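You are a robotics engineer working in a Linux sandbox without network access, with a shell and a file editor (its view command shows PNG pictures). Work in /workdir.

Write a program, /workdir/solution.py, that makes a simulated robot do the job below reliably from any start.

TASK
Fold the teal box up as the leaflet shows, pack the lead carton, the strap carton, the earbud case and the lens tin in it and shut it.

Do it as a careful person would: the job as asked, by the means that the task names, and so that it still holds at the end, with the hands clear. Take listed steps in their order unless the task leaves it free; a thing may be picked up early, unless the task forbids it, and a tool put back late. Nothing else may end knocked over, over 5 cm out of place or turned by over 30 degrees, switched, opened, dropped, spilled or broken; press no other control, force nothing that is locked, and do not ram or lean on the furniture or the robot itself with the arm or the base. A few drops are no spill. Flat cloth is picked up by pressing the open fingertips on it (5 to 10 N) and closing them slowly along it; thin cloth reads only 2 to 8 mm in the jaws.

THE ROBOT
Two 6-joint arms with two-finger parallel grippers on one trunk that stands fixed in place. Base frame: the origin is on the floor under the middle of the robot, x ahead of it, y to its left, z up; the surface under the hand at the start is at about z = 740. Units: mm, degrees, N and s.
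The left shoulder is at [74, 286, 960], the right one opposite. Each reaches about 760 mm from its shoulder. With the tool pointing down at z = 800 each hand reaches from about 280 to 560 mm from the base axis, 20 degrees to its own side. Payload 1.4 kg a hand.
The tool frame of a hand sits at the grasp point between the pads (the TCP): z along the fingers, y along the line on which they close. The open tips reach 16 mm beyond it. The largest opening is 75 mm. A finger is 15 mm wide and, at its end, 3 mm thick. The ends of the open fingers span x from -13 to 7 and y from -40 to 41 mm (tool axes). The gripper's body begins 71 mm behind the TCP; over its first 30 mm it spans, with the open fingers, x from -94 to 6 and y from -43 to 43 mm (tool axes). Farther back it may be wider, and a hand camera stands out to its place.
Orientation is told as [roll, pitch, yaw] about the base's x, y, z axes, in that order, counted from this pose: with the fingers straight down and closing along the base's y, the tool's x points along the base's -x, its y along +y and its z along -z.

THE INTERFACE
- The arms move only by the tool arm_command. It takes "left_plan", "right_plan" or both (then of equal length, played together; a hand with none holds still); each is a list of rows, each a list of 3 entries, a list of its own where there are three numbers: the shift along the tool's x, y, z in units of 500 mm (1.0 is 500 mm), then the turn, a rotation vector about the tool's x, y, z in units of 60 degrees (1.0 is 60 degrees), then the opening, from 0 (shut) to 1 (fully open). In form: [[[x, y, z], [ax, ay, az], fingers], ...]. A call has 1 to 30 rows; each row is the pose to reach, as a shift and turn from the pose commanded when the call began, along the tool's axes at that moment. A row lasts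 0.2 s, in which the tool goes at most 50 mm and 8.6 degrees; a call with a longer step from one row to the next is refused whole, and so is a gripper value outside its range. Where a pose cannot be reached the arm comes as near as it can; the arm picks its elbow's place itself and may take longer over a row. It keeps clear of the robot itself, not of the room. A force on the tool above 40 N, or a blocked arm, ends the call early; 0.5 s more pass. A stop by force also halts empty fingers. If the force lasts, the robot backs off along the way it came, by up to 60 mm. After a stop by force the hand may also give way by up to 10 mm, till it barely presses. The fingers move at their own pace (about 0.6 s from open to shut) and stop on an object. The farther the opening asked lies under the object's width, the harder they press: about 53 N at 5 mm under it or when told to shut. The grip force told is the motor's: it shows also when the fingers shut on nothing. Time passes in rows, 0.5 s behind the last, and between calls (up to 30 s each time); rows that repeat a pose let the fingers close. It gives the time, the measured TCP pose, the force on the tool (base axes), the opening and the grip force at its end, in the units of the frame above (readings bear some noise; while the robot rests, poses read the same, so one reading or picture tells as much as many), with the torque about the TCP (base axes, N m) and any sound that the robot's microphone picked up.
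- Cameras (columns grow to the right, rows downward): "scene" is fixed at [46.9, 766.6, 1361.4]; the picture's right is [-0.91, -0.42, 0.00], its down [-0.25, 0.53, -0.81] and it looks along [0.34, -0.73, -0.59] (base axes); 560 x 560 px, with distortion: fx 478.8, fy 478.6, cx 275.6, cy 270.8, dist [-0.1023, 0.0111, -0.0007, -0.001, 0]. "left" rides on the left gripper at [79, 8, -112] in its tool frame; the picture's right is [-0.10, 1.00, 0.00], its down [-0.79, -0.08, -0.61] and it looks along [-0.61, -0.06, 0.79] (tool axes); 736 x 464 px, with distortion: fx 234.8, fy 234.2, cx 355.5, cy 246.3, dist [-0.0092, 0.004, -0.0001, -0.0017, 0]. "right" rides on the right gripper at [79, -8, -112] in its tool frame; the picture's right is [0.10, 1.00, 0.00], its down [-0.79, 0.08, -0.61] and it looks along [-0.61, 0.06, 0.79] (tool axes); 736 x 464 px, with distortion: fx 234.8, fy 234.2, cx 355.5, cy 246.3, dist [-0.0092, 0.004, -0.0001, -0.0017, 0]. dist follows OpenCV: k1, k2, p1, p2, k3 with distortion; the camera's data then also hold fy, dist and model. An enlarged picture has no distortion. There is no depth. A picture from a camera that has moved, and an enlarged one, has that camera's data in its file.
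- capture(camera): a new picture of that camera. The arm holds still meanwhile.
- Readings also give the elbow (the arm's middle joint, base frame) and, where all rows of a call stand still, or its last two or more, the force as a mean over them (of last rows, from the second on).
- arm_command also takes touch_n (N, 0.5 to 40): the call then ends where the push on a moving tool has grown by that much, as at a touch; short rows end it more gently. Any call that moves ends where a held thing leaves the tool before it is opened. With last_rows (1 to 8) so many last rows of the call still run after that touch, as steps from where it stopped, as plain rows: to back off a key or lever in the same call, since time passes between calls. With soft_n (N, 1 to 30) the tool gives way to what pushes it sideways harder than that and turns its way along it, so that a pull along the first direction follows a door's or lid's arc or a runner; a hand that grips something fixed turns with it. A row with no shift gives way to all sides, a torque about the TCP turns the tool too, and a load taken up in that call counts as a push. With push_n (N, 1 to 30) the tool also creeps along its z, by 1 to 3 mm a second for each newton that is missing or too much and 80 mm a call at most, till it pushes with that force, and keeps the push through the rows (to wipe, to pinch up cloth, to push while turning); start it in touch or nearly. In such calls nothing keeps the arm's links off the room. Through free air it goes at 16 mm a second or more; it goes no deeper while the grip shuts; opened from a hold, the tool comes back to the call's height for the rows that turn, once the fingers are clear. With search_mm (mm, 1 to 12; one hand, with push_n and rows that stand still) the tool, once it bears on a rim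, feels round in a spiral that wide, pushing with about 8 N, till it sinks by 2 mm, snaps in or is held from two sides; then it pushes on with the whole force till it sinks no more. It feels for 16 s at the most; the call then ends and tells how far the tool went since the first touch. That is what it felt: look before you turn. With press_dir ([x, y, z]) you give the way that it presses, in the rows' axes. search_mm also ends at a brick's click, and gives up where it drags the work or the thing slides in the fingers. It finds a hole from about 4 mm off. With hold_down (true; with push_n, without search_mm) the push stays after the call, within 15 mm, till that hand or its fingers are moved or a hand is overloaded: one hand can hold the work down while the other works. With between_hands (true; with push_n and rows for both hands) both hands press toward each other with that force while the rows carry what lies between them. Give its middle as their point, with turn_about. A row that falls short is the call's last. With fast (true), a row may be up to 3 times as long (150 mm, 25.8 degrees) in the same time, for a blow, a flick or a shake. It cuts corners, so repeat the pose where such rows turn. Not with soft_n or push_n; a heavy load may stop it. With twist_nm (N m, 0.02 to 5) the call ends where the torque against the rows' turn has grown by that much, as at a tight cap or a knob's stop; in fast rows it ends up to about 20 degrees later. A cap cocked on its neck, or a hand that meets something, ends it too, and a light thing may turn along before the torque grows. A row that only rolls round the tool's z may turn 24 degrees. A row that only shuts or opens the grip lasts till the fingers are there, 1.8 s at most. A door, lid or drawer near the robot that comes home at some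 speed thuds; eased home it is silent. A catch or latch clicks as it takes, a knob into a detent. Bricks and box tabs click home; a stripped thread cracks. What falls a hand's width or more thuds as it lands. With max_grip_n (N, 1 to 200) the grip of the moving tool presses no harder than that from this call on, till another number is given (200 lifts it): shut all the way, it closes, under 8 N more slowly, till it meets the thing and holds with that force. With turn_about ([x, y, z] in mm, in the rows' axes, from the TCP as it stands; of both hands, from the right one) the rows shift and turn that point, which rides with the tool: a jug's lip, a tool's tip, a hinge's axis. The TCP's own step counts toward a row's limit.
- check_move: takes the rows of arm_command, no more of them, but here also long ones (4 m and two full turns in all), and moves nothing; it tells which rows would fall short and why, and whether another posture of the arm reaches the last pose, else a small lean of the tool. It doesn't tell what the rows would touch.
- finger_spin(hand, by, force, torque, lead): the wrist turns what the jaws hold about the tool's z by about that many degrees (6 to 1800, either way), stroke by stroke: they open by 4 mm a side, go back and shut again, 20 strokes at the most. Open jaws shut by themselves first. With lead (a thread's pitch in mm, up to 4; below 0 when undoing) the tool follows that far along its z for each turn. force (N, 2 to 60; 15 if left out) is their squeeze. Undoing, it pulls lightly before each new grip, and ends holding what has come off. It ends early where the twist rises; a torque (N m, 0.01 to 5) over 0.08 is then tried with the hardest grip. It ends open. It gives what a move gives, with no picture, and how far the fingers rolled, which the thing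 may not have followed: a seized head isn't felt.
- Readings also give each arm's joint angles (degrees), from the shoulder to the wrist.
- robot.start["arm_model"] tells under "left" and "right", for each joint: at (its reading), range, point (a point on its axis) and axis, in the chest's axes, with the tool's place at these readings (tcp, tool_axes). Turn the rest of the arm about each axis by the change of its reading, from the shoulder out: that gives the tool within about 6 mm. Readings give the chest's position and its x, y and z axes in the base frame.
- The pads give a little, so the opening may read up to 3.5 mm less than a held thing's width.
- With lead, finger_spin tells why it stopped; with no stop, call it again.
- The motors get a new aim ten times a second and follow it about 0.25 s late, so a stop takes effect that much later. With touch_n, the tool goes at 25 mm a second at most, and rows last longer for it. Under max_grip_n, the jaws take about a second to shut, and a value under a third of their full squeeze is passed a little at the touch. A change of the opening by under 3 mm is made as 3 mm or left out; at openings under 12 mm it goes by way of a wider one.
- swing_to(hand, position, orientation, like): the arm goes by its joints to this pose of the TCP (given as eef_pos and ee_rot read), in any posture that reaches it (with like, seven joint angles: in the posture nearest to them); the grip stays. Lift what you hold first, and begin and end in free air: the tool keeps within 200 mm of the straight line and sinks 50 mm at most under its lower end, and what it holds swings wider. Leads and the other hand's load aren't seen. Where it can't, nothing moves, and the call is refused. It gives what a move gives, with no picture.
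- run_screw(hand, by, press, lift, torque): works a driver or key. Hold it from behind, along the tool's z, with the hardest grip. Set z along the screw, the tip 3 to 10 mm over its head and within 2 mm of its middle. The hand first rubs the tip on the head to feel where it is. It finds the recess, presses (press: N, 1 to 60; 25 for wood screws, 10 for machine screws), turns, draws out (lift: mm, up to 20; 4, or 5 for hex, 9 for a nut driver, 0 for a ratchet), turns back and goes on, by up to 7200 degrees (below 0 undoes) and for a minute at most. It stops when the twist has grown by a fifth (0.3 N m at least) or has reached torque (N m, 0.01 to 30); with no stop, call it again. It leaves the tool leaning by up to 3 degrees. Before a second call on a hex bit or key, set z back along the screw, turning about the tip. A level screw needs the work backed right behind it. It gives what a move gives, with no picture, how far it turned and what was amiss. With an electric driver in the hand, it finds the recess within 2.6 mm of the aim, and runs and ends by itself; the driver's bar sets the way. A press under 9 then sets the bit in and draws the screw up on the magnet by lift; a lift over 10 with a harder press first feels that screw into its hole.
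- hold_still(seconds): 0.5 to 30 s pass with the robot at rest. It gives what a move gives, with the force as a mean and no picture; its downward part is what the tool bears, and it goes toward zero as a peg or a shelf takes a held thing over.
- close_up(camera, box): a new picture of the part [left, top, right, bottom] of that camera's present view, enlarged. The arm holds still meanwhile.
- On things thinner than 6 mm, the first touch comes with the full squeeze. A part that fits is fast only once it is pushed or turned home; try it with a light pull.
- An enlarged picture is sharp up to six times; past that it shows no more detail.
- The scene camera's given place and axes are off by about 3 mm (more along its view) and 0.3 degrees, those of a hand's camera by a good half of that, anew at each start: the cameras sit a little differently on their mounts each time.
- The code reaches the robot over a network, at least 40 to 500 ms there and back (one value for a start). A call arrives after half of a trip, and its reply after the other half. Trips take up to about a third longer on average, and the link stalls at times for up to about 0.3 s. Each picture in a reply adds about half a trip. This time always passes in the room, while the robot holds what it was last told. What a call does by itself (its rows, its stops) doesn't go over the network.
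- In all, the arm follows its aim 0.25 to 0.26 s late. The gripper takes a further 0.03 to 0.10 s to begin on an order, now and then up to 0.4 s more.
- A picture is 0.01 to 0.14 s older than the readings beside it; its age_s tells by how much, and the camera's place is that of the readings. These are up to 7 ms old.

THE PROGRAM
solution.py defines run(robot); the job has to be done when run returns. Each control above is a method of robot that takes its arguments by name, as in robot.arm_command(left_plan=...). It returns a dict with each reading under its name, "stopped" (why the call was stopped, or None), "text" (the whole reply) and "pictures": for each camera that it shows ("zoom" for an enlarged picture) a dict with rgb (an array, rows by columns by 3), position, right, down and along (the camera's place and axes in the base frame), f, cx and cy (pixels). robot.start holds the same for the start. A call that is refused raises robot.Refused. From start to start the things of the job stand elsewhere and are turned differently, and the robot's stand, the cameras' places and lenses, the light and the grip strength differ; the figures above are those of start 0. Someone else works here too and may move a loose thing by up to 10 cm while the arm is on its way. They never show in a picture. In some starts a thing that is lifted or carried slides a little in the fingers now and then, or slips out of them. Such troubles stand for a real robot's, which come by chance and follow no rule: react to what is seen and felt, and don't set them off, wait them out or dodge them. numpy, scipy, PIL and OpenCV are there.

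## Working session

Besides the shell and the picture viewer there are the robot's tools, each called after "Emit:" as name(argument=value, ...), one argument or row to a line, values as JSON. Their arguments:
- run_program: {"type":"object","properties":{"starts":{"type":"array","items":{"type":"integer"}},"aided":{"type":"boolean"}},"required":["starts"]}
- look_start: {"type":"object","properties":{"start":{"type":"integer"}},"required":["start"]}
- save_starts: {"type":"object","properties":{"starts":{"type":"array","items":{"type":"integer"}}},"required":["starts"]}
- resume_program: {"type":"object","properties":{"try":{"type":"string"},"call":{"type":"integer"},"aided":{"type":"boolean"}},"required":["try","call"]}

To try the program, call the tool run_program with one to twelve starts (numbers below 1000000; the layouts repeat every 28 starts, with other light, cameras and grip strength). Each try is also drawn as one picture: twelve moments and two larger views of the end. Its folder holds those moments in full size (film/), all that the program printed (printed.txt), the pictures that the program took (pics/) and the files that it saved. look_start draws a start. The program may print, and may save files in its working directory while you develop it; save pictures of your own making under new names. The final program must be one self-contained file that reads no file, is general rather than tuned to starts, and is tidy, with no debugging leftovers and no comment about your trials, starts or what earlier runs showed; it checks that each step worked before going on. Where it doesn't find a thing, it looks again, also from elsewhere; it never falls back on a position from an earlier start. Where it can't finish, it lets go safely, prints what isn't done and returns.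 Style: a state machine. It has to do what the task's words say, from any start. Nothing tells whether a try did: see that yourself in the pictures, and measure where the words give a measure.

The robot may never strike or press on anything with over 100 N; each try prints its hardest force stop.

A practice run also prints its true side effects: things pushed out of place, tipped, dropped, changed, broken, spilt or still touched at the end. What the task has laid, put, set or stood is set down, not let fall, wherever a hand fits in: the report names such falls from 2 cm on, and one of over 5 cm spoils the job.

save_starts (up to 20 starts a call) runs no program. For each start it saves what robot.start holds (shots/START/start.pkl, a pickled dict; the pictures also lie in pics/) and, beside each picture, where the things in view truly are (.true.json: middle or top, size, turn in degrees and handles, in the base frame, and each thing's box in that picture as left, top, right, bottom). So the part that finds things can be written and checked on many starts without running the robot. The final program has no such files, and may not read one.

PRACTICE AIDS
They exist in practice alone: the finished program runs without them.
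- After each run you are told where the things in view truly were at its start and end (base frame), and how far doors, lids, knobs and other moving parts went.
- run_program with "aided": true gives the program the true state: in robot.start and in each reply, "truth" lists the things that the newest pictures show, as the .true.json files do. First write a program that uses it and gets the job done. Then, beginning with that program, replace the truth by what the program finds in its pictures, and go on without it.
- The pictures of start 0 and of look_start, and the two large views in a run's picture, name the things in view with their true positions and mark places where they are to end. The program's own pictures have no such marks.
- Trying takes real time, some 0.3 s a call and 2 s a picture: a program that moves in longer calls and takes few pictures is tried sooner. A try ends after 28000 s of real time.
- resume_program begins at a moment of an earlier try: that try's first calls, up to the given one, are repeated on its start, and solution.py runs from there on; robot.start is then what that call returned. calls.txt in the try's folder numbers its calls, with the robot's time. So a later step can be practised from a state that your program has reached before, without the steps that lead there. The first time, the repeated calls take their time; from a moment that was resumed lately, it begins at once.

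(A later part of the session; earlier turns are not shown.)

```bash
cd /workdir && cat src/d_bench.py src/e_folds.py
```

```text
# ---------------------------------------------------------------- the bench

KEPT = 0.585            # share of a fold that a crease keeps
SETTING = 6.0           # seconds that it takes to set
HOLD = 18.0             # N with which one hand holds the box down
CLEAR = 120.0           # height at which the fingertips pass over the walls
WORLD = Frame()


def leaning(camera_side, lean=0.0):
    """Fingers down, the camera on the given side, and the hand leaning to that side."""
    return tool(heading(camera_side) - 180, -lean)


def finger(tip, R, side, gap, push=ZERO):
    """The way point that puts the fingertip on the given side of the hand at tip."""
    half = R[:, 1] * np.sign(R[:, 1] @ side) * gap / 2
    return At(tip - half, R, gap, push, half)


class Bench:
    """The arms, and what is known of the box."""

    def __init__(self, robot):
        self.arms = Arms(robot)
        self.left, self.right = self.arms.left, self.arms.right
        self.box = None
        self.angles = dict.fromkeys(HINGES, 0.0)
        self.box_touched = False

    @property
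    def near(self):
        """The box's side that faces the robot."""
        return -U * np.sign(self.box.R[0, 0])

    def own_side(self, arm):
        return V * np.sign(self.box.R[1, 1]) * (1 if arm is self.left else -1)

    def hands_for(self, end):
        """The arm at that end of the box, and the other one."""
        return (self.left, self.right) if self.own_side(self.left) @ end > 0 else (self.right, self.left)

    def move(self, arm, *way, **options):
        self.arms.move(self.box, {arm: way}, **options)

    def tip(self, arm):
        return arm.aim_in(self.box).t

    def rise(self, arm, height=CLEAR):
        tip = self.tip(arm)
        above = At(tip + W * max(height - tip[2], 0), arm.aim_in(self.box).R)
        self.move(arm, At(push=ZERO), self.drawn_in(arm, above), speed=25)

    def travel(self, arm, at, height=CLEAR):
        """Up, over and down to a way point."""
        if self.tip(arm)[2] < height - 10:
            self.rise(arm, height)
        above = at._replace(tip=at.tip + W * max(height - at.tip[2], 0))
        self.arms.swing(self.box, {arm: self.drawn_in(arm, above)})
        self.move(arm, at)

    def drawn_in(self, arm, at):
        """The way point, moved towards the shoulder or away from it as far as the arm needs."""
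        home = unit((self.box.inverse()(arm.chain.points[0]) - at.tip) * (1, 1, 0))
        shift = self.choose(arm, lambda shift: [at._replace(tip=at.tip + home * shift)],
                            (0, 15, -15, 30, -30, 45, -45, 60, 80, 100))
        return at._replace(tip=at.tip + home * shift)

    def withdraw(self, arm):
        """Up, and out of the other hand's way."""
        self.rise(arm)
        side = self.own_side(arm)
        self.arms.swing(self.box, {arm: self.drawn_in(arm, At(side * 200 + W * 150, leaning(side, 20), 50.0))})

    def park(self, arm):
        if self.tip(arm)[2] < CLEAR - 10:
            self.rise(arm)
        self.arms.swing(WORLD, {arm: At(vec(290, 330 if arm is self.left else -330, 960), tool(0), OPEN)})

    def choose(self, arm, plan, options):
        """The first option for which the arm reaches all of the plan's way points."""
        for option in options:
            if arm.reaches(self.box, plan(option)):
                return option
        raise Trouble(f"the {arm.name} hand cannot reach the box there")

    def look(self, arm, ranges={}):
        """Find the box, and the angles of the hinges given, in a picture of that hand."""
        fit = measure_box(self.arms.picture(arm.name), arm.error @ self.box, self.angles, ranges)
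        if fit.matched < 40 or fit.share < 0.45:
            raise Trouble(f"the {arm.name} hand does not see the box as expected")
        if self.box_touched:
            seen = arm.error.inverse() @ fit.pose
            self.box, self.box_touched = Frame.on_table(*seen.t[:2], seen.yaw), False
        arm.error, self.angles = fit.pose @ self.box.inverse(), fit.angles
        return fit

    @staticmethod
    def check_grip(arm):
        if not 1.0 < arm.opening < 6.0:
            raise Trouble(f"the {arm.name} hand has not got the card between its pads")

    def bear_down(self, arm, at, force):
        """Press with that force where the hand stands; the readings correct the first guess."""
        self.move(arm, at._replace(push=-W * force * 0.8), speed=4)
        force = force * 0.8 + np.clip(force - arm.force[2], -8, 8)
        self.move(arm, At(push=-W * force, lever=at.lever))
        self.box_touched = True
        return force

    def hold(self, arm, spot, force=HOLD, leans=(22, 27, 32, 16, 10)):
        """Hold the box down at a spot with the shut fingers; returns the force told."""
        def way(lean):
            R = leaning(self.own_side(arm), lean)
            tip = spot + W * (CARD + 6 * sin(lean))
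            return [At(tip - R[:, 2] * 90, R, 0.0), At(tip + W * 12, R, 0.0), At(tip, R, 0.0)]

        above, over, down = way(self.choose(arm, way, leans))
        self.travel(arm, above, 100)
        self.look(arm)
        self.move(arm, over)
        self.move(arm, down, speed=4)
        return self.bear_down(arm, down, force)

    def drag(self, arm, x, y):
        """Slide the box over the table with the fingertips on its bottom."""
        force = self.hold(arm, self.own_side(arm) * 30, 16)
        start, aim = self.box, arm.aim_in(self.box)
        shift = vec(x, y, TABLE_Z) - start.t
        count = int(np.linalg.norm(shift) / 40) + 1
        for share in np.arange(1, count + 1) / count:
            self.box = Frame(start.R, start.t + share * shift)
            self.move(arm, At(aim.t, aim.R, push=start.R.T @ unit(shift) * 6 - W * force), speed=12)
            force += np.clip(16 - arm.force[2], -6, 6) * 0.7
            note("drag", arm.force, force)
        self.box = Frame(start.R, self.box(arm.tip_in(self.box).t - aim.t) * (1, 1, 0) + W * TABLE_Z)
        self.move(arm, At(aim.t, aim.R, push=ZERO))
        self.rise(arm, 90)
        self.look(arm)

    def carry(self, arm, at, goal):
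        """Slide the box to a pose by a wall that the hand holds at this way point."""
        seen = self.box.inverse() @ goal
        steps = [between(WORLD, seen, share) @ Frame(at.R, at.tip) for share in np.linspace(0, 1, 7)[1:]]
        self.move(arm, *[At(step.t, step.R, push=ZERO) for step in steps], speed=12, spin=4)
        self.box, self.box_touched = goal, True
        self.arms.settle(arm)

    def against(self, arm, way, holder, force, **options):
        """Lead one hand along the way while the holder takes up its push."""
        counter = [At(push=-W * force - 0.5 * at.push * (1, 1, 0)) for at in way]
        self.arms.move(self.box, {arm: way, holder: counter}, **options)
        self.box_touched = True


# -------------------------------------------------------------------- folds

SIDES = ("left side", "right side")


class Grip:
    """A hold on a panel by its two faces, given as it would be on the flat blank."""

    def __init__(self, bench, name, spot, come_from, camera_side, lean):
        self.bench, self.name = bench, name
        z = -come_from * cos(lean) - camera_side * sin(lean)
        x = camera_side * cos(lean) - come_from * sin(lean)
        self.frame = Frame(np.array([x, np.cross(z, x), z]).T, vec(*spot[:2], CARD / 2))

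    def at(self, angles={}, gap=0.0, push=ZERO, back=0.0):
        """The way point for these angles of the hinges, drawn back along the fingers."""
        frame = panel_frames(WORLD, {**self.bench.angles, **angles})[self.name] @ self.frame
        return At(frame(-W * back), frame.R, gap, push)


class Flap:
    """A panel that lies on the table, with the place on its free edge where a hand takes it."""

    def __init__(self, hinges, edge, camera_side):
        self.hinges, self.name, self.camera_side = hinges, hinges[-1], camera_side
        root = PANELS[hinges[0]]
        self.edge, self.out, self.axis = vec(*edge[:2], 0), root.outward, root.axis
        self.length = (self.edge - root.hinge) @ self.out

    def bent(self, angle):
        return dict.fromkeys(self.hinges, angle / len(self.hinges))

    def angle(self, bench):
        return sum(bench.angles[name] for name in self.hinges)

    def edge_at(self, bench, angle):
        return panel_frames(WORLD, {**bench.angles, **self.bent(angle)})[self.name](self.edge)

    def measure(self, bench, arm, low, high):
        others = self.angle(bench) - bench.angles[self.name]
        bench.look(arm, {self.name: (low - others, high - others)})
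        bench.angles.update(self.bent(self.angle(bench)))
        return self.angle(bench)


def pinch_up(bench, arm, flap):
    """Raise a flap's edge: one fingertip holds the card down, the other takes the edge up."""
    length, out = flap.length, flap.out
    wide = min(OPEN, length + 23)

    def outer(roll, gap, height=0.0, force=0.0, share=1.0):
        at = finger(flap.edge + out * 7 + W * (height + 6 * sin(lean)),
                    turn(flap.axis, roll) @ leaning(flap.camera_side, lean), out, gap, -W * force)
        return at._replace(lever=at.lever * share)

    def inner(roll, force, gap=length - 8, share=1.0):
        tip = flap.edge - out * (span - 7) + W * (CARD + 6 * sin(lean) + 3 * sin(max(roll, 0)))
        at = finger(tip, turn(flap.axis, roll) @ leaning(flap.camera_side, lean), -out, span, -W * force)
        return at._replace(gap=gap, lever=at.lever * share)

    span = length + 16
    for top, lean in product((36, 32, 28, 24, 20), (0, 6, 12, 18, 24)):
        if arm.reaches(bench.box, [outer(-3, wide, 60), outer(-6, wide), inner(top, 0)]):
            break
    bench.travel(arm, outer(-3, wide, 60))
    bench.look(arm)
    bench.move(arm, outer(-3, wide, 9))
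    bench.arms.settle(arm)
    bench.bear_down(arm, outer(-3, wide, share=0), 9)
    bench.move(arm, outer(-3, length + 7, force=9, share=0), outer(-6, length + 7, force=9),
               outer(-6, span, force=9), outer(-2, span, force=9, share=0))
    force = bench.bear_down(arm, inner(-2, 0, span, 0.7), 23)
    bench.move(arm, *[inner(-2, force, share=0.7)] * 4, inner(0, force), inner(5, force), spin=2, max_grip_n=9)
    note("squeeze", top, lean, arm.opening - length, arm.squeeze, arm.force)
    span = arm.opening
    if span > length - 4:
        bench.move(arm, inner(7, force), inner(top, force), spin=2, max_grip_n=15)
        note("rolled", arm.opening - length, arm.squeeze, arm.force)
        bench.arms.call("hold_still", seconds=SETTING)
        bench.move(arm, inner(top * KEPT, force), spin=4)
    bench.move(arm, At(gap=wide, push=-W * 8), At(push=ZERO), max_grip_n=200)
    bench.move(arm, At(bench.tip(arm) + out * 8 + W * 25), outer(0, wide, 70))
    bench.angles.update(flap.bent(top * KEPT))
    return flap.measure(bench, arm, 0, 50)


def take(bench, arm, flap, tilt, lean):
    """Close the fingers on a raised flap while rising with it, till it lies between the pads."""
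    start = flap.angle(bench) - 1
    R = turn(flap.axis, -tilt) @ leaning(flap.camera_side, lean)
    down = turn(flap.axis, -tilt) @ -W
    bite = min((flap.edge_at(bench, start)[2] - 6 * sin(lean) * cos(tilt) - 0.5) / cos(tilt), 26)
    wide = min(OPEN, flap.length * cos(start + tilt) + 16)

    def at(angle, gap, force=np.interp(start + tilt, (15, 45), (13, 4)), shift=ZERO):
        tip = flap.edge_at(bench, angle) + down * bite + shift
        return finger(tip, R, flap.out, gap, -W * force)._replace(lever=ZERO)

    bench.travel(arm, at(start, wide, 0, flap.out * 6 + W * 60))
    bench.look(arm)
    bench.move(arm, at(start, wide, 0, flap.out * 6 + W * 12))
    bench.arms.settle(arm)
    way, angle = [at(start, wide, 2, flap.out * 6), at(start, wide - 10)], start
    for gap in np.arange(wide - 14, 12, -3.5):
        way.append(at(angle, gap))
        angle = max(start, np.degrees(np.arctan2(bite, gap) + np.arcsin(CARD / np.hypot(bite, gap))) - tilt)
    way += [at(min(angle + 5, 90 - tilt), 0.0)] * 3 + [at(90 - tilt, 0.0, 4)]
    bench.move(arm, *way, speed=4)
    bench.box_touched = True
    note("taken", bite, arm.opening, arm.squeeze, arm.force)
    bench.check_grip(arm)
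    bench.angles.update(flap.bent(90 - tilt))
    return Grip(bench, flap.name, flap.edge - flap.out * bite, flap.out, flap.camera_side, lean)


def grasp(bench, arm, grip, angles={}, back=55.0, gap=36.0):
    """Come at a standing panel along the fingers, and close them on it."""
    bench.travel(arm, grip.at(angles, gap, back=back))
    bench.look(arm)
    bench.move(arm, grip.at(angles, gap, back=back - 10), grip.at(angles, gap))
    bench.arms.settle(arm)
    bench.move(arm, *[grip.at(angles)] * 3)
    bench.box_touched = True
    bench.check_grip(arm)


def let_go(bench, arm, grip, angles, back=55.0, gap=30.0):
    """Follow the card as it springs back to these angles, open, and draw back."""
    bench.angles.update(angles)
    bench.move(arm, grip.at(), grip.at(gap=gap), grip.at(gap=gap), spin=5, speed=8)
    bench.move(arm, grip.at(gap=gap, back=back))


def side_flap(bench, name):
    panel, side = PANELS[name], bench.own_side(bench.left)
    return Flap((name,), panel.hinge + panel.outward * panel.length + side * 25, side)


def lay_over(bench, arm, grip, flap, hand_top, goal):
    """Fold a gripped wall inwards as far as the hand turns, then on with one finger, and come back."""
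    name = flap.name
    radius = (grip.frame.t - PANELS[name].hinge) @ flap.out

    def force(angle):
        down = min(24, 6.0 * angle / (radius * (max(-cos(angle), 0) + 0.25 * sin(angle))))
        return -(W + 0.22 * flap.out) * down

    def tight(angle, share):
        return grip.at({name: angle}, push=force(angle) * share)

    def loose(angle):
        back = turn(flap.axis, angle) @ -W
        return finger(grip.at({name: angle}).tip + back * CARD / 2, grip.at({name: hand_top}).R, back, 14, force(angle))

    first = bench.angles[name]
    bench.move(arm, *[tight(a, np.interp(a, (first, 110), (0.3, 1))) for a in np.linspace(first, hand_top, 6)[1:]], spin=4)
    bench.move(arm, *[loose(a) for a in np.linspace(hand_top + 4, goal, 5)], loose(goal), speed=3)
    miss = (arm.tip_in(bench.box).t - bench.tip(arm))[2]
    bench.move(arm, loose(goal)._replace(push=force(goal) - W * miss))
    bench.arms.call("hold_still", seconds=SETTING)
    bench.move(arm, *[loose(a) for a in np.linspace(goal, hand_top, 4)[1:]], *[tight(hand_top, 0.7)] * 2, speed=4)
    bench.move(arm, *[tight(a, np.interp(a, (90, hand_top), (0.1, 0.7))) for a in np.linspace(hand_top, 90, 4)[1:]], spin=5)


def twist_plan(bench, arm, name, spot, come_from, goal):
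    """The grip with which the hand turns a standing panel farthest towards the goal, and its first and last angle."""
    angle, outward = bench.angles[name], PANELS[name].outward
    plans = []
    for lean, ahead, camera_side in product((0, 10, -10), (0, 15, 30), (outward, -outward)):
        grip = Grip(bench, name, spot, come_from, camera_side, lean)
        first = last = angle + np.clip(goal - angle, -ahead, ahead)
        if arm.reaches(bench.box, [grip.at({name: first}, back=50), grip.at({name: first})]):
            for further in np.linspace(first, goal, int(abs(goal - first) / 8) + 2)[1:]:
                if not arm.reaches(bench.box, [grip.at({name: further})]):
                    break
                last = further
            if last == goal:
                return grip, first, last
            plans.append((grip, first, last))
    if not plans:
        raise Trouble(f"the {arm.name} hand cannot reach the {name}")
    return min(plans, key=lambda plan: abs(goal - plan[2]))


def twist_ear(bench, arm, name, rest):
    """Turn an ear between the fingers till it will rest at this angle, or as far as the hand goes."""
    ear, side = PANELS[name], PANELS[PANELS[name].parent]
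    spot = side.hinge + side.outward * 26 + ear.outward * 110
    grip, first, last = twist_plan(bench, arm, name, spot, side.outward, min(rest / KEPT, 150))
    note(name, first, last, grip.frame.R[:, 0])
    grasp(bench, arm, grip, {name: first}, back=50)
    bench.move(arm, *[grip.at({name: angle}) for angle in np.linspace(first, last, 12)], grip.at({name: last}))
    bench.arms.call("hold_still", seconds=SETTING)
    rest = max(last * KEPT, first)
    bench.move(arm, *[grip.at({name: angle}) for angle in np.linspace(last, rest, 6)])
    let_go(bench, arm, grip, {name: rest}, back=50)
    bench.look(arm, {name: (-30, 120)})


def shift_box(bench, arm, goal):
    """Take the box by a side wall that stands, and slide it to another pose."""
    def way(option):
        name, lean = option
        wall, side = PANELS[name], bench.own_side(arm)
        grip = Grip(bench, name, wall.hinge + wall.outward * 28 + side * 20, wall.outward, side, lean)
        end = bench.box.inverse() @ goal @ Frame(grip.at().R, grip.at().tip)
        return grip, [grip.at(back=55), grip.at(), At(end.t, end.R), At(end.t + W * 55, end.R)]

    walls = sorted((name for name in SIDES if bench.angles[name] > 70), key=lambda name: -PANELS[name].outward @ bench.near)
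    grip = way(bench.choose(arm, lambda option: way(option)[1], product(walls, (0, 12, 24))))[0]
    grasp(bench, arm, grip)
    bench.carry(arm, grip.at(), goal)
    let_go(bench, arm, grip, {})
    bench.look(arm)
```

```bash
cd /workdir && cat dev/harness.py dev/mk.py dev/lid0.py dev/e41.py dev/e39.py dev/e38.py dev/e37.py
```

```text
import pickle,io
np.set_printoptions(precision=1,suppress=True,linewidth=160)
TN={'front':'front wall','top':'wall top','inner':'inner wall','back':'back wall','flap':'lid flap','left wing':'left lid wing','right wing':'right lid wing'}
def tname(n): return 'teal box '+TN.get(n,n)
def short(n): return ''.join(w[0] for w in n.split()).upper() if ' ' in n else n
def fmt(a,lim=1.5): return ' '.join(f'{short(k)}={v:.0f}' for k,v in a.items() if abs(v)>lim)
def jerr(h,r):
    try: a=getattr(DEV,h); q=np.array(r[h+'_joint angles'])[JOINTS]; return f'q={q.round().astype(int)} e={q-a.aim}'
    except NameError: return ''
class Spy:
    """counts calls and keeps the truth"""
    def __init__(s,robot,n=0):
        s.robot=robot; s.start=robot.start; s.Refused=robot.Refused; s.n=n; s.truth={}; s.note(robot.start)
    def note(s,r):
        if r.get('truth'):
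            s.fresh={t['name']:t for t in r['truth']}; s.truth.update(s.fresh)
    def __getattr__(s,k):
        def f(**a):
            r=getattr(s.robot,k)(**a); s.n+=1; s.last=r; s.note(r); s.log(k,a,r); return r
        return f
    def log(s,k,a,r):
        if k!='arm_command': return
        with open('log.txt','a') as f:
            for h in HANDS:
                if h+'_plan' in a: f.write(f"{s.n} {h[0]} n={len(a[h+'_plan'])} p={r[h+'_eef_pos']} r={r[h+'_ee_rot']} F={r[h+'_wrist_force']} g={r[h+'_finger_gap']},{r[h+'_finger_force']} {jerr(h,r)} {r['stopped'] or ''} {[l for l in r['text'].splitlines() if 'sound' in l or 'heard' in l] or ''}\n")
    def angles(s): return {n:s.truth.get(tname(n),{}).get('now',0.) for n in HINGES}
    def seen(s): return {n:s.fresh[tname(n)]['now'] for n in HINGES if tname(n) in s.fresh}
    def pose(s):
        b=s.truth['teal box']; return Frame.on_table(*b['centre'][:2],b['yaw'])
def dump(o):
    if isinstance(o,dict): return {k:dump(v) for k,v in o.items()}
    if type(o).__name__ in('Frame','Arm','Chain'): return ('OBJ',type(o).__name__,dump(o.__dict__))
    return o
def undump(o):
    if isinstance(o,dict): return {k:undump(v) for k,v in o.items()}
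    if isinstance(o,tuple) and len(o)==3 and isinstance(o[0],str) and o[0]=='OBJ':
        c=globals()[o[1]]; x=c.__new__(c); x.__dict__.update(undump(o[2])); return x
    return o
def draw(picture,pose,angles,name=None):
    im=cv2.resize(((picture.rgb[...,::-1]/255.)**.8*255).astype(np.uint8),None,fx=2,fy=2,interpolation=cv2.INTER_CUBIC)
    rim=visible_rim(picture,panel_frames(pose,angles)); o=find_edges(picture,rim,2)
    for p,d in zip(rim.pixels,o): cv2.circle(im,tuple(np.round((p*2+.5)*8).astype(int)),12,(0,255,255) if abs(d)<1.2 else (0,0,255),-1,cv2.LINE_AA,3)
    if name: cv2.imwrite(name,im)
    return im
def note(*a): print('    ',*[np.round(x,1) if not isinstance(x,str) else x for x in a])
class Dev(Bench):
    def __init__(s,robot):
        if STATE:
            d=undump(pickle.loads(STATE)); spy=Spy(robot,d.pop('n')); spy.truth={**d.pop('truth'),**spy.truth}
            s.arms=Arms.__new__(Arms); s.arms.robot=spy; s.__dict__.update(d); s.arms.left,s.arms.right=s.left,s.right; s.left.chain.low[2]=s.right.chain.low[2]=30
        else:
            spy=Spy(robot); Bench.__init__(s,spy); s.box=spy.pose() if spy.truth else None; s.scene={k:v for k,v in robot.start['pictures']['scene'].items() if k!='rgb'}
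        s.spy=spy; global DEV; DEV=s
    def mark(s,name=''):
        d={k:v for k,v in s.__dict__.items() if k not in('spy','arms')}
        pickle.dump(dump(dict(d,n=s.spy.n,truth=s.spy.truth)),open(f'state_{s.spy.n}.pkl','wb')); print('MARK',name,s.spy.n)
    def tell(s):
        b=s.spy.truth.get('teal box')
        return f"{fmt(s.spy.seen())} {np.array(b['centre']).astype(int)} {b['yaw']} {b.get('tilt') or ''}" if b else ''
    def look(s,arm,ranges={},**k):
        global measure_box
        real=measure_box; box={}
        def spy(P,*a):
            f=real(P,*a); box['f']=f; draw(P,f.pose,f.angles,f'fit_{s.spy.n:03d}.jpg')
            pickle.dump(dump(dict(data=P.data,pose=a[0],angles=a[1],ranges=a[2],truth=s.spy.angles())),open(f'look_{s.spy.n:03d}.pkl','wb')); return f
        measure_box=spy
        try: return Bench.look(s,arm,ranges,**k)
        finally:
            measure_box=real; f=box.get('f')
            if f and (ranges or VERBOSE or f.share<.55): print(f'[{s.spy.n}] {arm.name[0]} {f.matched} {f.share:.2f}',fmt({n:f.angles[n] for n in ranges},-1),'| true',s.tell())
    def peek(s,say='',arm=None):
        s.arms.picture((arm or s.left).name); print(f'[{s.spy.n}]',say,s.tell())
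    def zoom(s,say='',p=(0,0,30),size=380):
        P=Picture(dict(s.scene,rgb=np.zeros((560,560,3),np.uint8))); q=s.box(vec(*p)); c=P.project(q[None])[0]
        h=max(47,size/2*P.focal[0]/P.camera.inverse()(q)[2]); c=np.clip(c,h,560-h)
        s.arms.picture('scene',[c[0]-h,c[1]-h,c[0]+h,c[1]+h]); print(f'[{s.spy.n}]',say,s.tell())
    def stepwise(s,on=True):
        real=Bench.move
        def move(arm,*way,**o):
            for at in way: real(s,arm,at,**o); s.show(arm)
        s.move=move if on else real.__get__(s)
    def show(s,arm,say=''):
        a,b=arm.tip_in(s.box),arm.aim_in(s.box)
        print(f'   {say} {arm.name[0]} tip',a.t,'err',a.t-b.t,to_rotvec(a.R@b.R.T),'F',s.box.R.T@arm.force,'gap',arm.opening,arm.squeeze,'q',arm.joints.round().astype(int),arm.joints-arm.aim)
VERBOSE=False
_init=Picture.__init__
def _keep(s,data): _init(s,data); s.data=data
Picture.__init__=_keep
import sys,glob
st=None
if len(sys.argv)>2:
    st=open(glob.glob(f'runs/{int(sys.argv[2]):03d}_*/state_{sys.argv[3]}.pkl')[0],'rb').read()
src=''.join(open(f).read() for f in sorted(glob.glob('src/[a-y]_*.py')))+f'STATE={st!r}\n'+open('dev/harness.py').read()+open(f'dev/{sys.argv[1]}.py').read()
open('solution.py','w').write(src)
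def on_wall(bench,gap=0.,back=0.,lean=15,u=-20):
    R=leaning(bench.near,lean); return At(vec(u,-73.4,26)-R[:,2]*back,R,gap,ZERO)
def take_wall(G,arm,lean=15,u=-20):
    G.travel(arm,on_wall(G,40.,70,lean,u)); G.look(arm); G.move(arm,on_wall(G,40.,45,lean,u),on_wall(G,40.,0,lean,u)); G.arms.settle(arm); G.move(arm,*[At(gap=0.)]*4); G.box_touched=True; G.show(arm)
def behind_lid(G,b,l,d,e,F=0.,off=0.,lean=0):
    fr=panel_frames(WORLD,{**G.angles,'back':b,'lid':l})['lid']; n=fr.R[:,2]
    return At(fr(vec(0,129.7+d,0))-n*(3+off),turn(U,e-90)@leaning(G.near,lean),0.,n*F)
def present(G,arm,x,y,yaw,lean=15):
    G.carry(arm,on_wall(G,lean=lean,u=0),Frame.on_table(x,y,yaw)); G.move(arm,At(push=-W*10))
def on_wall(bench,gap=0.,back=0.,lean=15,u=-20):
    R=leaning(bench.near,lean); return At(vec(u,-73.4,26)-R[:,2]*back,R,gap,ZERO)
def take_wall(G,arm,lean=15,u=-20):
    G.travel(arm,on_wall(G,40.,70,lean,u)); G.look(arm); G.move(arm,on_wall(G,40.,45,lean,u),on_wall(G,40.,0,lean,u)); G.arms.settle(arm); G.move(arm,*[At(gap=0.)]*4); G.box_touched=True; G.show(arm)
def behind_lid(G,b,l,d,e,F=0.,off=0.,lean=0):
    fr=panel_frames(WORLD,{**G.angles,'back':b,'lid':l})['lid']; n=fr.R[:,2]
    return At(fr(vec(0,129.7+d,0))-n*(3+off),turn(U,e-90)@leaning(G.near,lean),0.,n*F)
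def present(G,arm,x,y,yaw,lean=15):
    G.carry(arm,on_wall(G,lean=lean,u=0),Frame.on_table(x,y,yaw)); G.move(arm,At(push=-W*10))
def heard(G): return G.spy.last.get('heard') or ''
def run(robot):
    G=Dev(robot); R=G.right; L=G.left
    grip=Grip(G,'flap',vec(0,300),V,G.near,0)
    b,l=G.angles['back'],G.angles['lid']
    G.move(L,*[grip.at({'back':b*(1-s),'lid':l*(1-s),'flap':100*s},push=-W*4*s) for s in np.linspace(0,1,6)[1:]],speed=15); G.angles.update(back=0,lid=0,flap=100)
    def loose(a,f=1):
        back=turn(U,a)@-W
        return finger(grip.at({'flap':a}).tip+back*CARD/2,turn(U,np.interp(a,(100,170),(10,3)))@leaning(G.near),V,np.interp(a,(100,140),(10,32)),(-back*.5-W*.5)*f*a/12)
    G.move(L,*[loose(a) for a in np.linspace(105,172,8)],loose(172),speed=4); G.show(L); G.peek('over',R)
    G.arms.call('hold_still',seconds=6); G.peek('held',R); G.zoom(p=(0,230,30),size=300)
    G.move(L,*[loose(a,np.interp(a,(100,170),(0,1))) for a in (150,125,100)],speed=5)
    G.move(L,At(vec(0,265,25),leaning(G.near),40.,ZERO),At(vec(0,260,130))); G.arms.call('hold_still',seconds=3)
    G.angles.update(back=11,lid=5); G.look(L,{'back':(0,45),'flap':(70,120)}); G.mark()
    bl=lambda *x,**k: behind_lid(G,*x,lean=30,**k)
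    a=bl(11,6,125,25,off=16); out=a._replace(tip=a.tip-a.R[:,2]*70)
    G.travel(L,out,130); G.move(L,a)
    G.move(L,*[bl(*x) for x in [(20,6,125,22,0),(35,6,125,20,0),(50,8,120,22,1),(70,15,80,25,2),(80,22,60,28,3),(90,35,50,35,4)]],speed=10); G.arms.call('hold_still',seconds=6); G.peek('up',R)
    G.move(L,*[bl(*x) for x in [(70,25,65,25,1),(50,18,75,22,0),(35,12,85,20,0)]],speed=14); G.peek('rest',R); G.mark()
    G.move(R,At(push=ZERO),At(gap=36.),At()); G.move(R,At(vec(0,-73,80)))
    stop=lambda off,h=18: At(vec(0,-78-6-off,h),leaning(-V,43),60.)
    G.move(R,stop(40,80),stop(12)); G.move(R,stop(0),speed=4); G.peek('stop',R); G.zoom(p=(0,0,50),size=380); G.mark()
    for w in ([(45,14,80,22,0),(60,18,65,25,1),(75,22,52,28,2.5),(90,28,45,30,4)],[(90,45,50,45,4)],[(90,60,60,55,4)],[(90,72,70,62,4)],[(90,82,85,70,4)],[(90,90,100,70,6)]):
        G.arms.move(G.box,{L:[bl(*x) for x in w],R:[At(push=V*x[4]*sin(x[0]+x[1])) for x in w]},speed=6); h=heard(G); G.show(L); G.zoom(f'{w[-1]} {h}',p=(0,0,50),size=300)
    G.arms.call('hold_still',seconds=6); G.mark()
    G.rise(L); G.arms.call('hold_still',seconds=5); G.zoom(p=(0,0,50),size=300); G.peek('',R)
def on_wall(bench,gap=0.,back=0.,lean=15,u=-20):
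    R=leaning(bench.near,lean); return At(vec(u,-73.4,26)-R[:,2]*back,R,gap,ZERO)
def take_wall(G,arm,lean=15,u=-20):
    G.travel(arm,on_wall(G,40.,70,lean,u)); G.look(arm); G.move(arm,on_wall(G,40.,45,lean,u),on_wall(G,40.,0,lean,u)); G.arms.settle(arm); G.move(arm,*[At(gap=0.)]*4); G.box_touched=True; G.show(arm)
def behind_lid(G,b,l,d,e,F=0.,off=0.,lean=0):
    fr=panel_frames(WORLD,{**G.angles,'back':b,'lid':l})['lid']; n=fr.R[:,2]
    return At(fr(vec(0,129.7+d,0))-n*(3+off),turn(U,e-90)@leaning(G.near,lean),0.,n*F)
def present(G,arm,x,y,yaw,lean=15):
    G.carry(arm,on_wall(G,lean=lean,u=0),Frame.on_table(x,y,yaw)); G.move(arm,At(push=-W*10))
def run(robot):
    G=Dev(robot); R=G.right; L=G.left; G.angles.update({'left wing':87,'right wing':87})
    present(G,R,420,-40,0)
    flap=Flap(('flap',),vec(0,314.5),G.near)
    def way(o):
        g=Grip(G,'flap',vec(0,300),V,G.near,o[1]); return [g.at(back=70),g.at(),g.at({'back':0,'lid':0,'flap':o[0]})]
    top,lean=G.choose(L,way,product((125,120,115),(0,10,20,30))); print(top,lean)
    grip=Grip(G,'flap',vec(0,300),V,G.near,lean)
    G.arms.swing(G.box,{L:grip.at(gap=40.,back=70)})
    try: G.look(L,{'back':(25,65),'flap':(-20,20)})
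    except Trouble as e: print(e)
    G.move(L,grip.at(gap=40.,back=30),grip.at(gap=40.)); G.arms.settle(L); G.move(L,*[grip.at()]*4); G.show(L); G.mark()
    b,l=G.angles['back'],G.angles['lid']
    G.move(L,*[grip.at({'back':b*(1-s),'lid':l*(1-s),'flap':95*s},push=-W*4*s) for s in np.linspace(0,1,6)[1:]],speed=15); G.angles.update(back=0,lid=0,flap=95)
    G.show(L); G.peek('down',R); G.zoom(p=(0,230,30),size=300)
    real=G.arms.call
    def call(c,**k):
        r=real(c,**k)
        if c=='hold_still': G.peek('held',R); G.show(L); G.zoom(p=(0,230,30),size=300)
        return r
    G.arms.call=call
    lay_over(G,L,grip,flap,top,170); G.arms.call=real
    let_go(G,L,grip,{'back':15,'lid':0,'flap':98},back=70); G.arms.call('hold_still',seconds=3); G.look(L,{'back':(0,45),'flap':(70,120)}); G.zoom(p=(0,200,60),size=380); G.mark()
def on_wall(bench,gap=0.,back=0.,lean=15,u=-20):
    R=leaning(bench.near,lean); return At(vec(u,-73.4,26)-R[:,2]*back,R,gap,ZERO)
def take_wall(G,arm,lean=15,u=-20):
    G.travel(arm,on_wall(G,40.,70,lean,u)); G.look(arm); G.move(arm,on_wall(G,40.,45,lean,u),on_wall(G,40.,0,lean,u)); G.arms.settle(arm); G.move(arm,*[At(gap=0.)]*4); G.box_touched=True; G.show(arm)
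def behind_lid(G,b,l,d,e,F=0.,off=0.,lean=0):
    fr=panel_frames(WORLD,{**G.angles,'back':b,'lid':l})['lid']; n=fr.R[:,2]
    return At(fr(vec(0,129.7+d,0))-n*(3+off),turn(U,e-90)@leaning(G.near,lean),0.,n*F)
def present(G,arm,x,y,yaw,lean=15):
    G.carry(arm,on_wall(G,lean=lean,u=0),Frame.on_table(x,y,yaw)); G.move(arm,At(push=-W*10))
def twist_wing(G,arm,name,rest):
    p=PANELS[name]; spot=p.outward*120+V*238
    grip,first,last=twist_plan(G,arm,name,spot,V,rest/KEPT); note(name,first,last,grip.frame.R[:,0],grip.frame.R[:,2])
    G.arms.swing(G.box,{arm:G.drawn_in(arm,grip.at({name:first},44.,back=110))})
    G.look(arm,{'back':(25,65),'lid':(-10,35)})
    G.move(arm,grip.at({name:first},44.,back=45),grip.at({name:first},44.)); G.arms.settle(arm); G.zoom('around',p=(0,150,120),size=380)
    G.move(arm,*[grip.at({name:first})]*4); G.show(arm)
    G.move(arm,*[grip.at({name:a}) for a in np.linspace(first,last,12)],grip.at({name:last}))
    G.arms.call('hold_still',seconds=SETTING); G.peek('held',G.right); G.show(arm); G.zoom(p=(0,150,120),size=380)
    rest=last*KEPT
    G.move(arm,*[grip.at({name:a}) for a in np.linspace(last,rest,6)])
    let_go(G,arm,grip,{name:rest},back=50); G.move(arm,G.drawn_in(arm,grip.at(gap=30.,back=110))); G.look(arm,{name:(40,120)})
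def run(robot):
    G=Dev(robot); R=G.right; L=G.left; G.angles.update(back=44,lid=10)
    G.rise(L,250)
    present(G,R,495,-45,25); twist_wing(G,L,'left wing',87); G.mark()
    present(G,R,440,-30,32); twist_wing(G,L,'right wing',87); G.zoom(p=(0,150,120),size=380); G.mark()
def on_wall(bench,gap=0.,back=0.,lean=15,u=-20):
    R=leaning(bench.near,lean); return At(vec(u,-73.4,26)-R[:,2]*back,R,gap,ZERO)
def take_wall(G,arm,lean=15,u=-20):
    G.travel(arm,on_wall(G,40.,70,lean,u)); G.look(arm); G.move(arm,on_wall(G,40.,45,lean,u),on_wall(G,40.,0,lean,u)); G.arms.settle(arm); G.move(arm,*[At(gap=0.)]*4); G.box_touched=True; G.show(arm)
def behind_lid(G,b,l,d,e,F=0.,off=0.,lean=0):
    fr=panel_frames(WORLD,{**G.angles,'back':b,'lid':l})['lid']; n=fr.R[:,2]
    return At(fr(vec(0,129.7+d,0))-n*(3+off),turn(U,e-90)@leaning(G.near,lean),0.,n*F)
def present(G,arm,x,y,yaw,lean=15):
    G.carry(arm,on_wall(G,lean=lean,u=0),Frame.on_table(x,y,yaw)); G.move(arm,At(push=-W*10))
def run(robot):
    G=Dev(robot); R=G.right; L=G.left; G.angles.update(back=32,lid=0)
    take_wall(G,R,15,0); present(G,R,420,-20,0); G.mark()
    bl=lambda *x,**k: behind_lid(G,*x,lean=30,**k)
    a=bl(32,0,135,20,off=18); out=a._replace(tip=a.tip-a.R[:,2]*90)
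    G.travel(L,out,190); G.zoom(p=(0,80,60),size=480)
    try: G.look(L,{'back':(15,60)})
    except Trouble as e: print(e)
    G.move(L,a)
    for w in ([(35,0,135,20,0),(50,5,120,22,1)],[(70,15,80,25,2)],[(80,21,60,28,3),(90,28,45,30,4)]):
        G.move(L,*[bl(*x) for x in w],speed=10); G.show(L); G.peek(str(w[-1]),R)
    G.zoom(p=(0,80,60),size=480); G.arms.call('hold_still',seconds=6); G.peek('held',R)
    G.move(L,*[bl(*x) for x in [(70,20,70,25,1),(50,15,100,22,0),(35,8,125,20,0)]],speed=14)
    G.move(L,At(G.tip(L)-a.R[:,2]*100)); G.angles.update(back=42,lid=15); G.arms.call('hold_still',seconds=3); G.peek('free',R);G.zoom(p=(0,80,60),size=480); G.mark()
```

```bash
cd /workdir && cat dev/e22.py dev/e24.py dev/e25.py dev/e27.py dev/e32.py dev/e33.py dev/e34.py; cat dev/sheet.py dev/load.py
```

```text
def lay_over(G,arm,grip,flap,hand_top,goal):
    name=flap.name; hinge=PANELS[name].hinge
    r=(grip.frame.t-hinge)@flap.out
    def force(a):
        down=min(24,6.0*a/(r*(max(-cos(a),0)+0.25*sin(a))))
        return -W*down-flap.out*0.22*down
    def tight(a,s=1): return grip.at({name:a},push=force(a)*s)
    def loose(a):
        at=grip.at({name:a}); n=turn(flap.axis,a)@-W
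        return finger(at.tip+n*CARD/2,grip.at({name:hand_top}).R,n,14,force(a))
    a0=G.angles[name]
    G.move(arm,*[tight(a,np.interp(a,(a0,110),(.3,1))) for a in np.linspace(a0,hand_top,6)[1:]],spin=4); 
    G.move(arm,*[loose(a) for a in np.linspace(hand_top+4,goal,5)],loose(goal),speed=3); 
    miss=(arm.tip_in(G.box).t-G.tip(arm))[2]
    G.move(arm,loose(goal)._replace(push=force(goal)-W*miss),speed=3); 
    G.arms.call('hold_still',seconds=6); G.peek('held'); G.show(arm)
    G.move(arm,*[loose(a) for a in np.linspace(goal,hand_top,4)[1:]],*[tight(hand_top,.7)]*2,speed=4); 
    G.move(arm,*[tight(a,np.interp(a,(90,hand_top),(.1,.7))) for a in np.linspace(hand_top,90,4)[1:]],spin=5); 
def side(G,name,after=None):
    L=G.left; flap=side_flap(G,name)
    for _ in range(3):
        if flap.angle(G)>=11 or pinch_up(G,L,flap)>=11: break
    G.mark()
    def way(o):
        top,tilt,lean=o
        g=Grip(G,name,flap.edge-flap.out*10,flap.out,flap.camera_side,lean)
        return [At(flap.edge-flap.out*25+W*h,turn(flap.axis,-tilt)@leaning(flap.camera_side,lean)) for h in (0,70)]+[g.at({name:top})]
    o=G.choose(L,way,product((135,130,125,120),(15,0),(0,8,16,24))); print(o)
    grip=take(G,L,flap,*o[1:]); G.mark('taken')
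    lay_over(G,L,grip,flap,o[0],155)
    if after: G.carry(L,grip.at({name:90}),after); G.peek('carried')
    let_go(G,L,grip,{name:90}); G.angles.update({name[:-4]+e+'ear':-20 for e in ('front ','back ')}); G.look(L,{name:(60,110),**{name[:-4]+e+'ear':(-40,10) for e in ('front ','back ')}}); G.mark()

def ear(G,arm,name):
    for _ in range(3):
        a=G.angles[name]
        if abs(a-88)<6: break
        goal=150
        grip,first=ear_grip(G,arm,name,a,goal); print(first,grip.frame.R)
        grasp(G,arm,grip,{name:first})
        G.move(arm,*[grip.at({name:x}) for x in np.linspace(first,goal,12)],grip.at({name:goal})); G.arms.call('hold_still',seconds=6); G.peek(f'twisted {first} {goal}',arm); G.show(arm); G.zoom()
        G.move(arm,*[grip.at({name:x}) for x in np.linspace(goal,88,6)])
        let_go(G,arm,grip,{name:88}); G.look(arm,{name:(40,120)})
def run(robot):
    G=Dev(robot)
    G.hold(G.left,V*105); G.mark(); ear(G,G.right,'left front ear'); G.mark(); ear(G,G.right,'right front ear'); G.rise(G.left); G.mark()
def ear(G,arm,name,rest=88):
    for _ in range(3):
        if G.angles[name]>rest-12: break
        twist_ear(G,arm,name,rest)
def run(robot):
    G=Dev(robot)
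    shift_box(G,G.left,Frame.on_table(370,60,-15)); G.peek('shifted'); G.mark()
    G.hold(G.left,V*200,12); G.mark(); ear(G,G.right,'left front ear'); G.mark(); ear(G,G.right,'right front ear'); G.withdraw(G.right); G.withdraw(G.left); G.mark()
def ear(G,arm,name,rest=88):
    for _ in range(3):
        if G.angles[name]>rest-12: break
        twist_ear(G,arm,name,rest)
def run(robot):
    G=Dev(robot)
    G.hold(G.right,-V*160,12); G.mark(); ear(G,G.left,'left back ear'); G.mark(); ear(G,G.left,'right back ear'); G.withdraw(G.right); G.withdraw(G.left); G.zoom(); G.mark()
def roll(a,b): return {'front':a,'top':b*.2,'inner':b*.8}
def lift_front(G,arm,holder,grip,force,top):
    def at(a,e,push,down=4):
        ang={**G.angles,**roll(a,e-a)}
        w=grip.at(ang,push=V*push-W*down)
        return w._replace(lever=panel_frames(WORLD,ang)['front'](PANELS['top'].hinge)-w.tip)
    e0=G.angles['top']+G.angles['inner']
    G.against(arm,[at(a,np.interp(a,(0,45),(e0,top)),np.interp(a,(0,35),(0,6))) for a in (9,18,27,36,45)],holder,force,speed=4,spin=3); G.peek('45',arm); G.show(arm)
    G.against(arm,[at(a,top,6) for a in (55,65,75)],holder,force,speed=4,spin=3); G.peek('75',arm); G.show(arm)
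    G.against(arm,[at(a,top,6) for a in (82,90)],holder,force,speed=4,spin=3); G.peek('90',arm); G.show(arm); G.show(holder)
    G.arms.call('hold_still',seconds=5); G.peek('held',arm); G.show(arm)
    G.against(arm,[at(a,top-(90-a)*.6,np.interp(a,(53,90),(0,4)),2) for a in (80,70,60,53)],holder,force,speed=5,spin=4); G.peek('back',arm); G.show(arm)
    let_go(G,arm,grip,roll(53,top-37*.6-53)); G.look(arm,{'front':(20,90),'inner':(-20,60)})
def run(robot):
    G=Dev(robot); R=G.right
    grip=Grip(G,'inner',vec(0,-187.5+10.6),-V,G.near,8)
    lift_front(G,R,G.left,grip,20,110); G.zoom(); G.mark()
def snd(G): return [l for l in G.spy.last['text'].splitlines() if 'sound' in l.lower() or 'click' in l]
def run(robot):
    G=Dev(robot); R=G.right; L=G.left; arm=R
    G.angles.update(front=49,top=5,inner=32); U0=-65; LEAN=-25
    def mv(say,*w,**o):
        try: G.move(R,*w,**o)
        except Trouble as e: print(e)
        s=snd(G); G.peek(f'{say} {s}',R); G.show(R)
    def at(a,t,i,r,tilt,gap,N,off=0,lean=-10):
        fr=panel_frames(WORLD,{**G.angles,'front':a,'top':t,'inner':i})['inner']
        n=fr.R@-W
        return finger(fr(vec(U0,-136.3-r,0))+n*(off+1.5),turn(-U,-tilt)@leaning(G.near,lean),V,gap,-n*N)
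    a,t,i=(G.angles[k] for k in('front','top','inner'))
    G.travel(R,at(a,t,i,60,20,56,0,15)); G.look(R)
    G.move(R,at(a,t,i,38,20,56,0,12)); G.arms.settle(R)
    w=[(a,t,i,38,20,56,0),(62,6,40,38,20,56,1.5),(75,8,50,38,20,56,3),(83,11,62,38,20,56,3),(88,15,75,38,20,56,4),(90,15,95,38,15,52,5),(90,15,110,39,8,46,6),(90,18,125,41,0,40,6)]
    mv('rolled',*[at(*x) for x in w],speed=5,spin=3)
    Rf=leaning(G.near,LEAN)
    mv('pinch',At(vec(U0,-66,26),Rf,30.,-W*5),At(vec(U0,-73.4,26),Rf,0.,ZERO),At(),At(),At(),At(),speed=4)
    G.arms.call('hold_still',seconds=3); G.mark()
    mv('loose',*[At(gap=13.)]*3)
    lever=Rf@vec(-85,0,-87)
    for f in (10,20,30):
        mv(f'press {f}',At(vec(U0,-73.4,15),Rf,push=-W*f,lever=lever),At(),At(),At(),speed=3)
    G.zoom(p=(0,-70,40),size=240); G.mark()
    mv('pinch',*[At(gap=0.)]*5); G.arms.call('hold_still',seconds=3); G.peek(str(snd(G)),R)
    mv('open',At(push=ZERO),*[At(gap=40.)]*3)
def snd(G): return [l for l in G.spy.last['text'].splitlines() if ':' not in l or not any(l.startswith(k) for k in ('left','right','chest','clock'))]
def run(robot):
    G=Dev(robot); R=G.right; L=G.left
    def mv(say,*w,**o):
        try: G.move(R,*w,**o)
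        except Trouble as e: print(e)
        s=snd(G); k=[k for k in G.spy.last if not k.startswith(('left','right','chest'))]; G.peek(f'{say} {s} {k}',R); G.show(R)
    Rf=leaning(G.near,-25); U0=-65
    mv('pinch',*[At(gap=0.)]*5)
    mv('loose',*[At(gap=13.)]*5)
    mv('pinch',*[At(gap=0.)]*5)
    mv('loose',*[At(gap=13.)]*5)
    G.move(R,At(vec(U0,-73.4,22),Rf,push=ZERO),At(gap=24.),At(),At(vec(U0,-73.4,90))); G.peek('up',R)
    G.rise(L); G.park(L); G.arms.call('hold_still',seconds=10)
    G.angles.update(front=90,top=80,inner=100); G.look(R,{'inner':(60,120)}); G.park(R); G.zoom(p=(0,-70,30),size=240); G.mark()
def run(robot):
    G=Dev(robot); R=G.right; L=G.left
    G.box=G.spy.pose(); L.error=Frame(); R.error=Frame(); G.box_touched=False
    G.angles.update({'front':90,'top':90,'inner':90,'left front ear':90,'right front ear':90,'left back ear':88,'right back ear':83,'left side':90,'right side':90})
    p=PANELS['back']; Rg=leaning(G.near,15); spot=vec(-20,-73.4,26)
    def at(a,gap=0.,back=0.,f=0.):
        T=Frame.about(p.hinge,turn(p.axis,-a))@Frame(Rg,spot)
        tip=T(-W*back)
        return At(tip,T.R,gap,-W*f,p.hinge-tip)
    G.travel(L,at(0,40.,70)); G.look(L); G.move(L,at(0,40.,45),at(0,40.)); G.arms.settle(L); G.move(L,*[at(0)]*4); G.show(L)
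    for part in ((8,16,24,32,40),(50,60),(70,80)):
        G.move(L,*[at(a,f=1+a*.11) for a in part],speed=12,spin=4); G.show(L); G.zoom(str(part[-1]),p=(0,80,60),size=480)
    G.arms.call('hold_still',seconds=6); G.peek('held')
    G.move(L,*[at(a,f=max(0,(a-45)*.25)) for a in (70,60,50,40,30,20,10,0)],speed=14,spin=5)
    G.move(L,at(0,40.),at(0,40.),at(0,40.,70)); G.box_touched=True; G.angles['back']=45
    G.look(L,{'back':(20,70),'lid':(-20,20)}); G.park(L); G.zoom(p=(0,80,60),size=480); G.mark()
import sys,glob,cv2,numpy as np
d=glob.glob(f'runs/{int(sys.argv[1]):03d}_*')[0]
kind=sys.argv[2] if len(sys.argv)>2 else 'zoom'
fs=sorted(f for f in glob.glob(d+'/pics/*.png') if any(k in f.split('/')[-1] for k in kind.split(',')) and not f.split('/')[-1].startswith('000'))
if len(sys.argv)>3: fs=eval('fs['+sys.argv[3]+']') if ':' in sys.argv[3] else [fs[int(i)] for i in sys.argv[3].split(',')]
H=int(sys.argv[4]) if len(sys.argv)>4 else 380
ims=[]
for f in fs:
    im=cv2.imread(f); im=cv2.resize(im,(int(im.shape[1]*H/im.shape[0]),H),interpolation=cv2.INTER_AREA); im=((im/255.)**.8*255).astype(np.uint8)
    cv2.putText(im,f.split('/')[-1][:-4],(4,16),0,.55,(0,255,255),2); ims.append(im)
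rows=[[]]
for im in ims:
    if sum(i.shape[1] for i in rows[-1])+im.shape[1]>1560: rows.append([])
    rows[-1].append(im)
rows=[np.hstack(r) for r in rows]; W=max(r.shape[1] for r in rows)
cv2.imwrite('tmp/a.png',np.vstack([np.pad(r,((0,0),(0,W-r.shape[1]),(0,0))) for r in rows]))
import glob,pickle,json,sys
for f in sorted(glob.glob('/workdir/src/[a-y]_*.py')): exec(compile(open(f).read(),f,'exec'))
STATE=None
exec(compile(open('/workdir/dev/harness.py').read(),'harness','exec'))
def state(tr,n):
    d=undump(pickle.load(open(glob.glob(f'/workdir/runs/{tr:03d}_*/state_{n}.pkl')[0],'rb')))
    G=Bench.__new__(Bench); G.__dict__.update(d); return G
```

```bash
cd /workdir && ls runs/084_start26/pics | head -30 && python3 dev/sheet.py 84 zoom "0:4" 300; ls start0 start0/pics; ls
```

```text
505_right.json
505_right.png
507_right.json
507_right.png
508_zoom.json
508_zoom.png
512_left.json
512_left.png
520_right.json
520_right.png
522_right.json
522_right.png
527_right.json
527_right.png
528_zoom.json
528_zoom.png
530_zoom.json
530_zoom.png
532_zoom.json
532_zoom.png
534_zoom.json
534_zoom.png
536_zoom.json
536_zoom.png
538_zoom.json
538_zoom.png
540_zoom.json
540_zoom.png
545_zoom.json
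545_zoom.png
start0:
pics

start0/pics:
000_left.json
000_left.png
000_right.json
000_right.png
000_scene.json
000_scene.png
dev
pics
runs
shots
solution.py
src
start0
tmp
```

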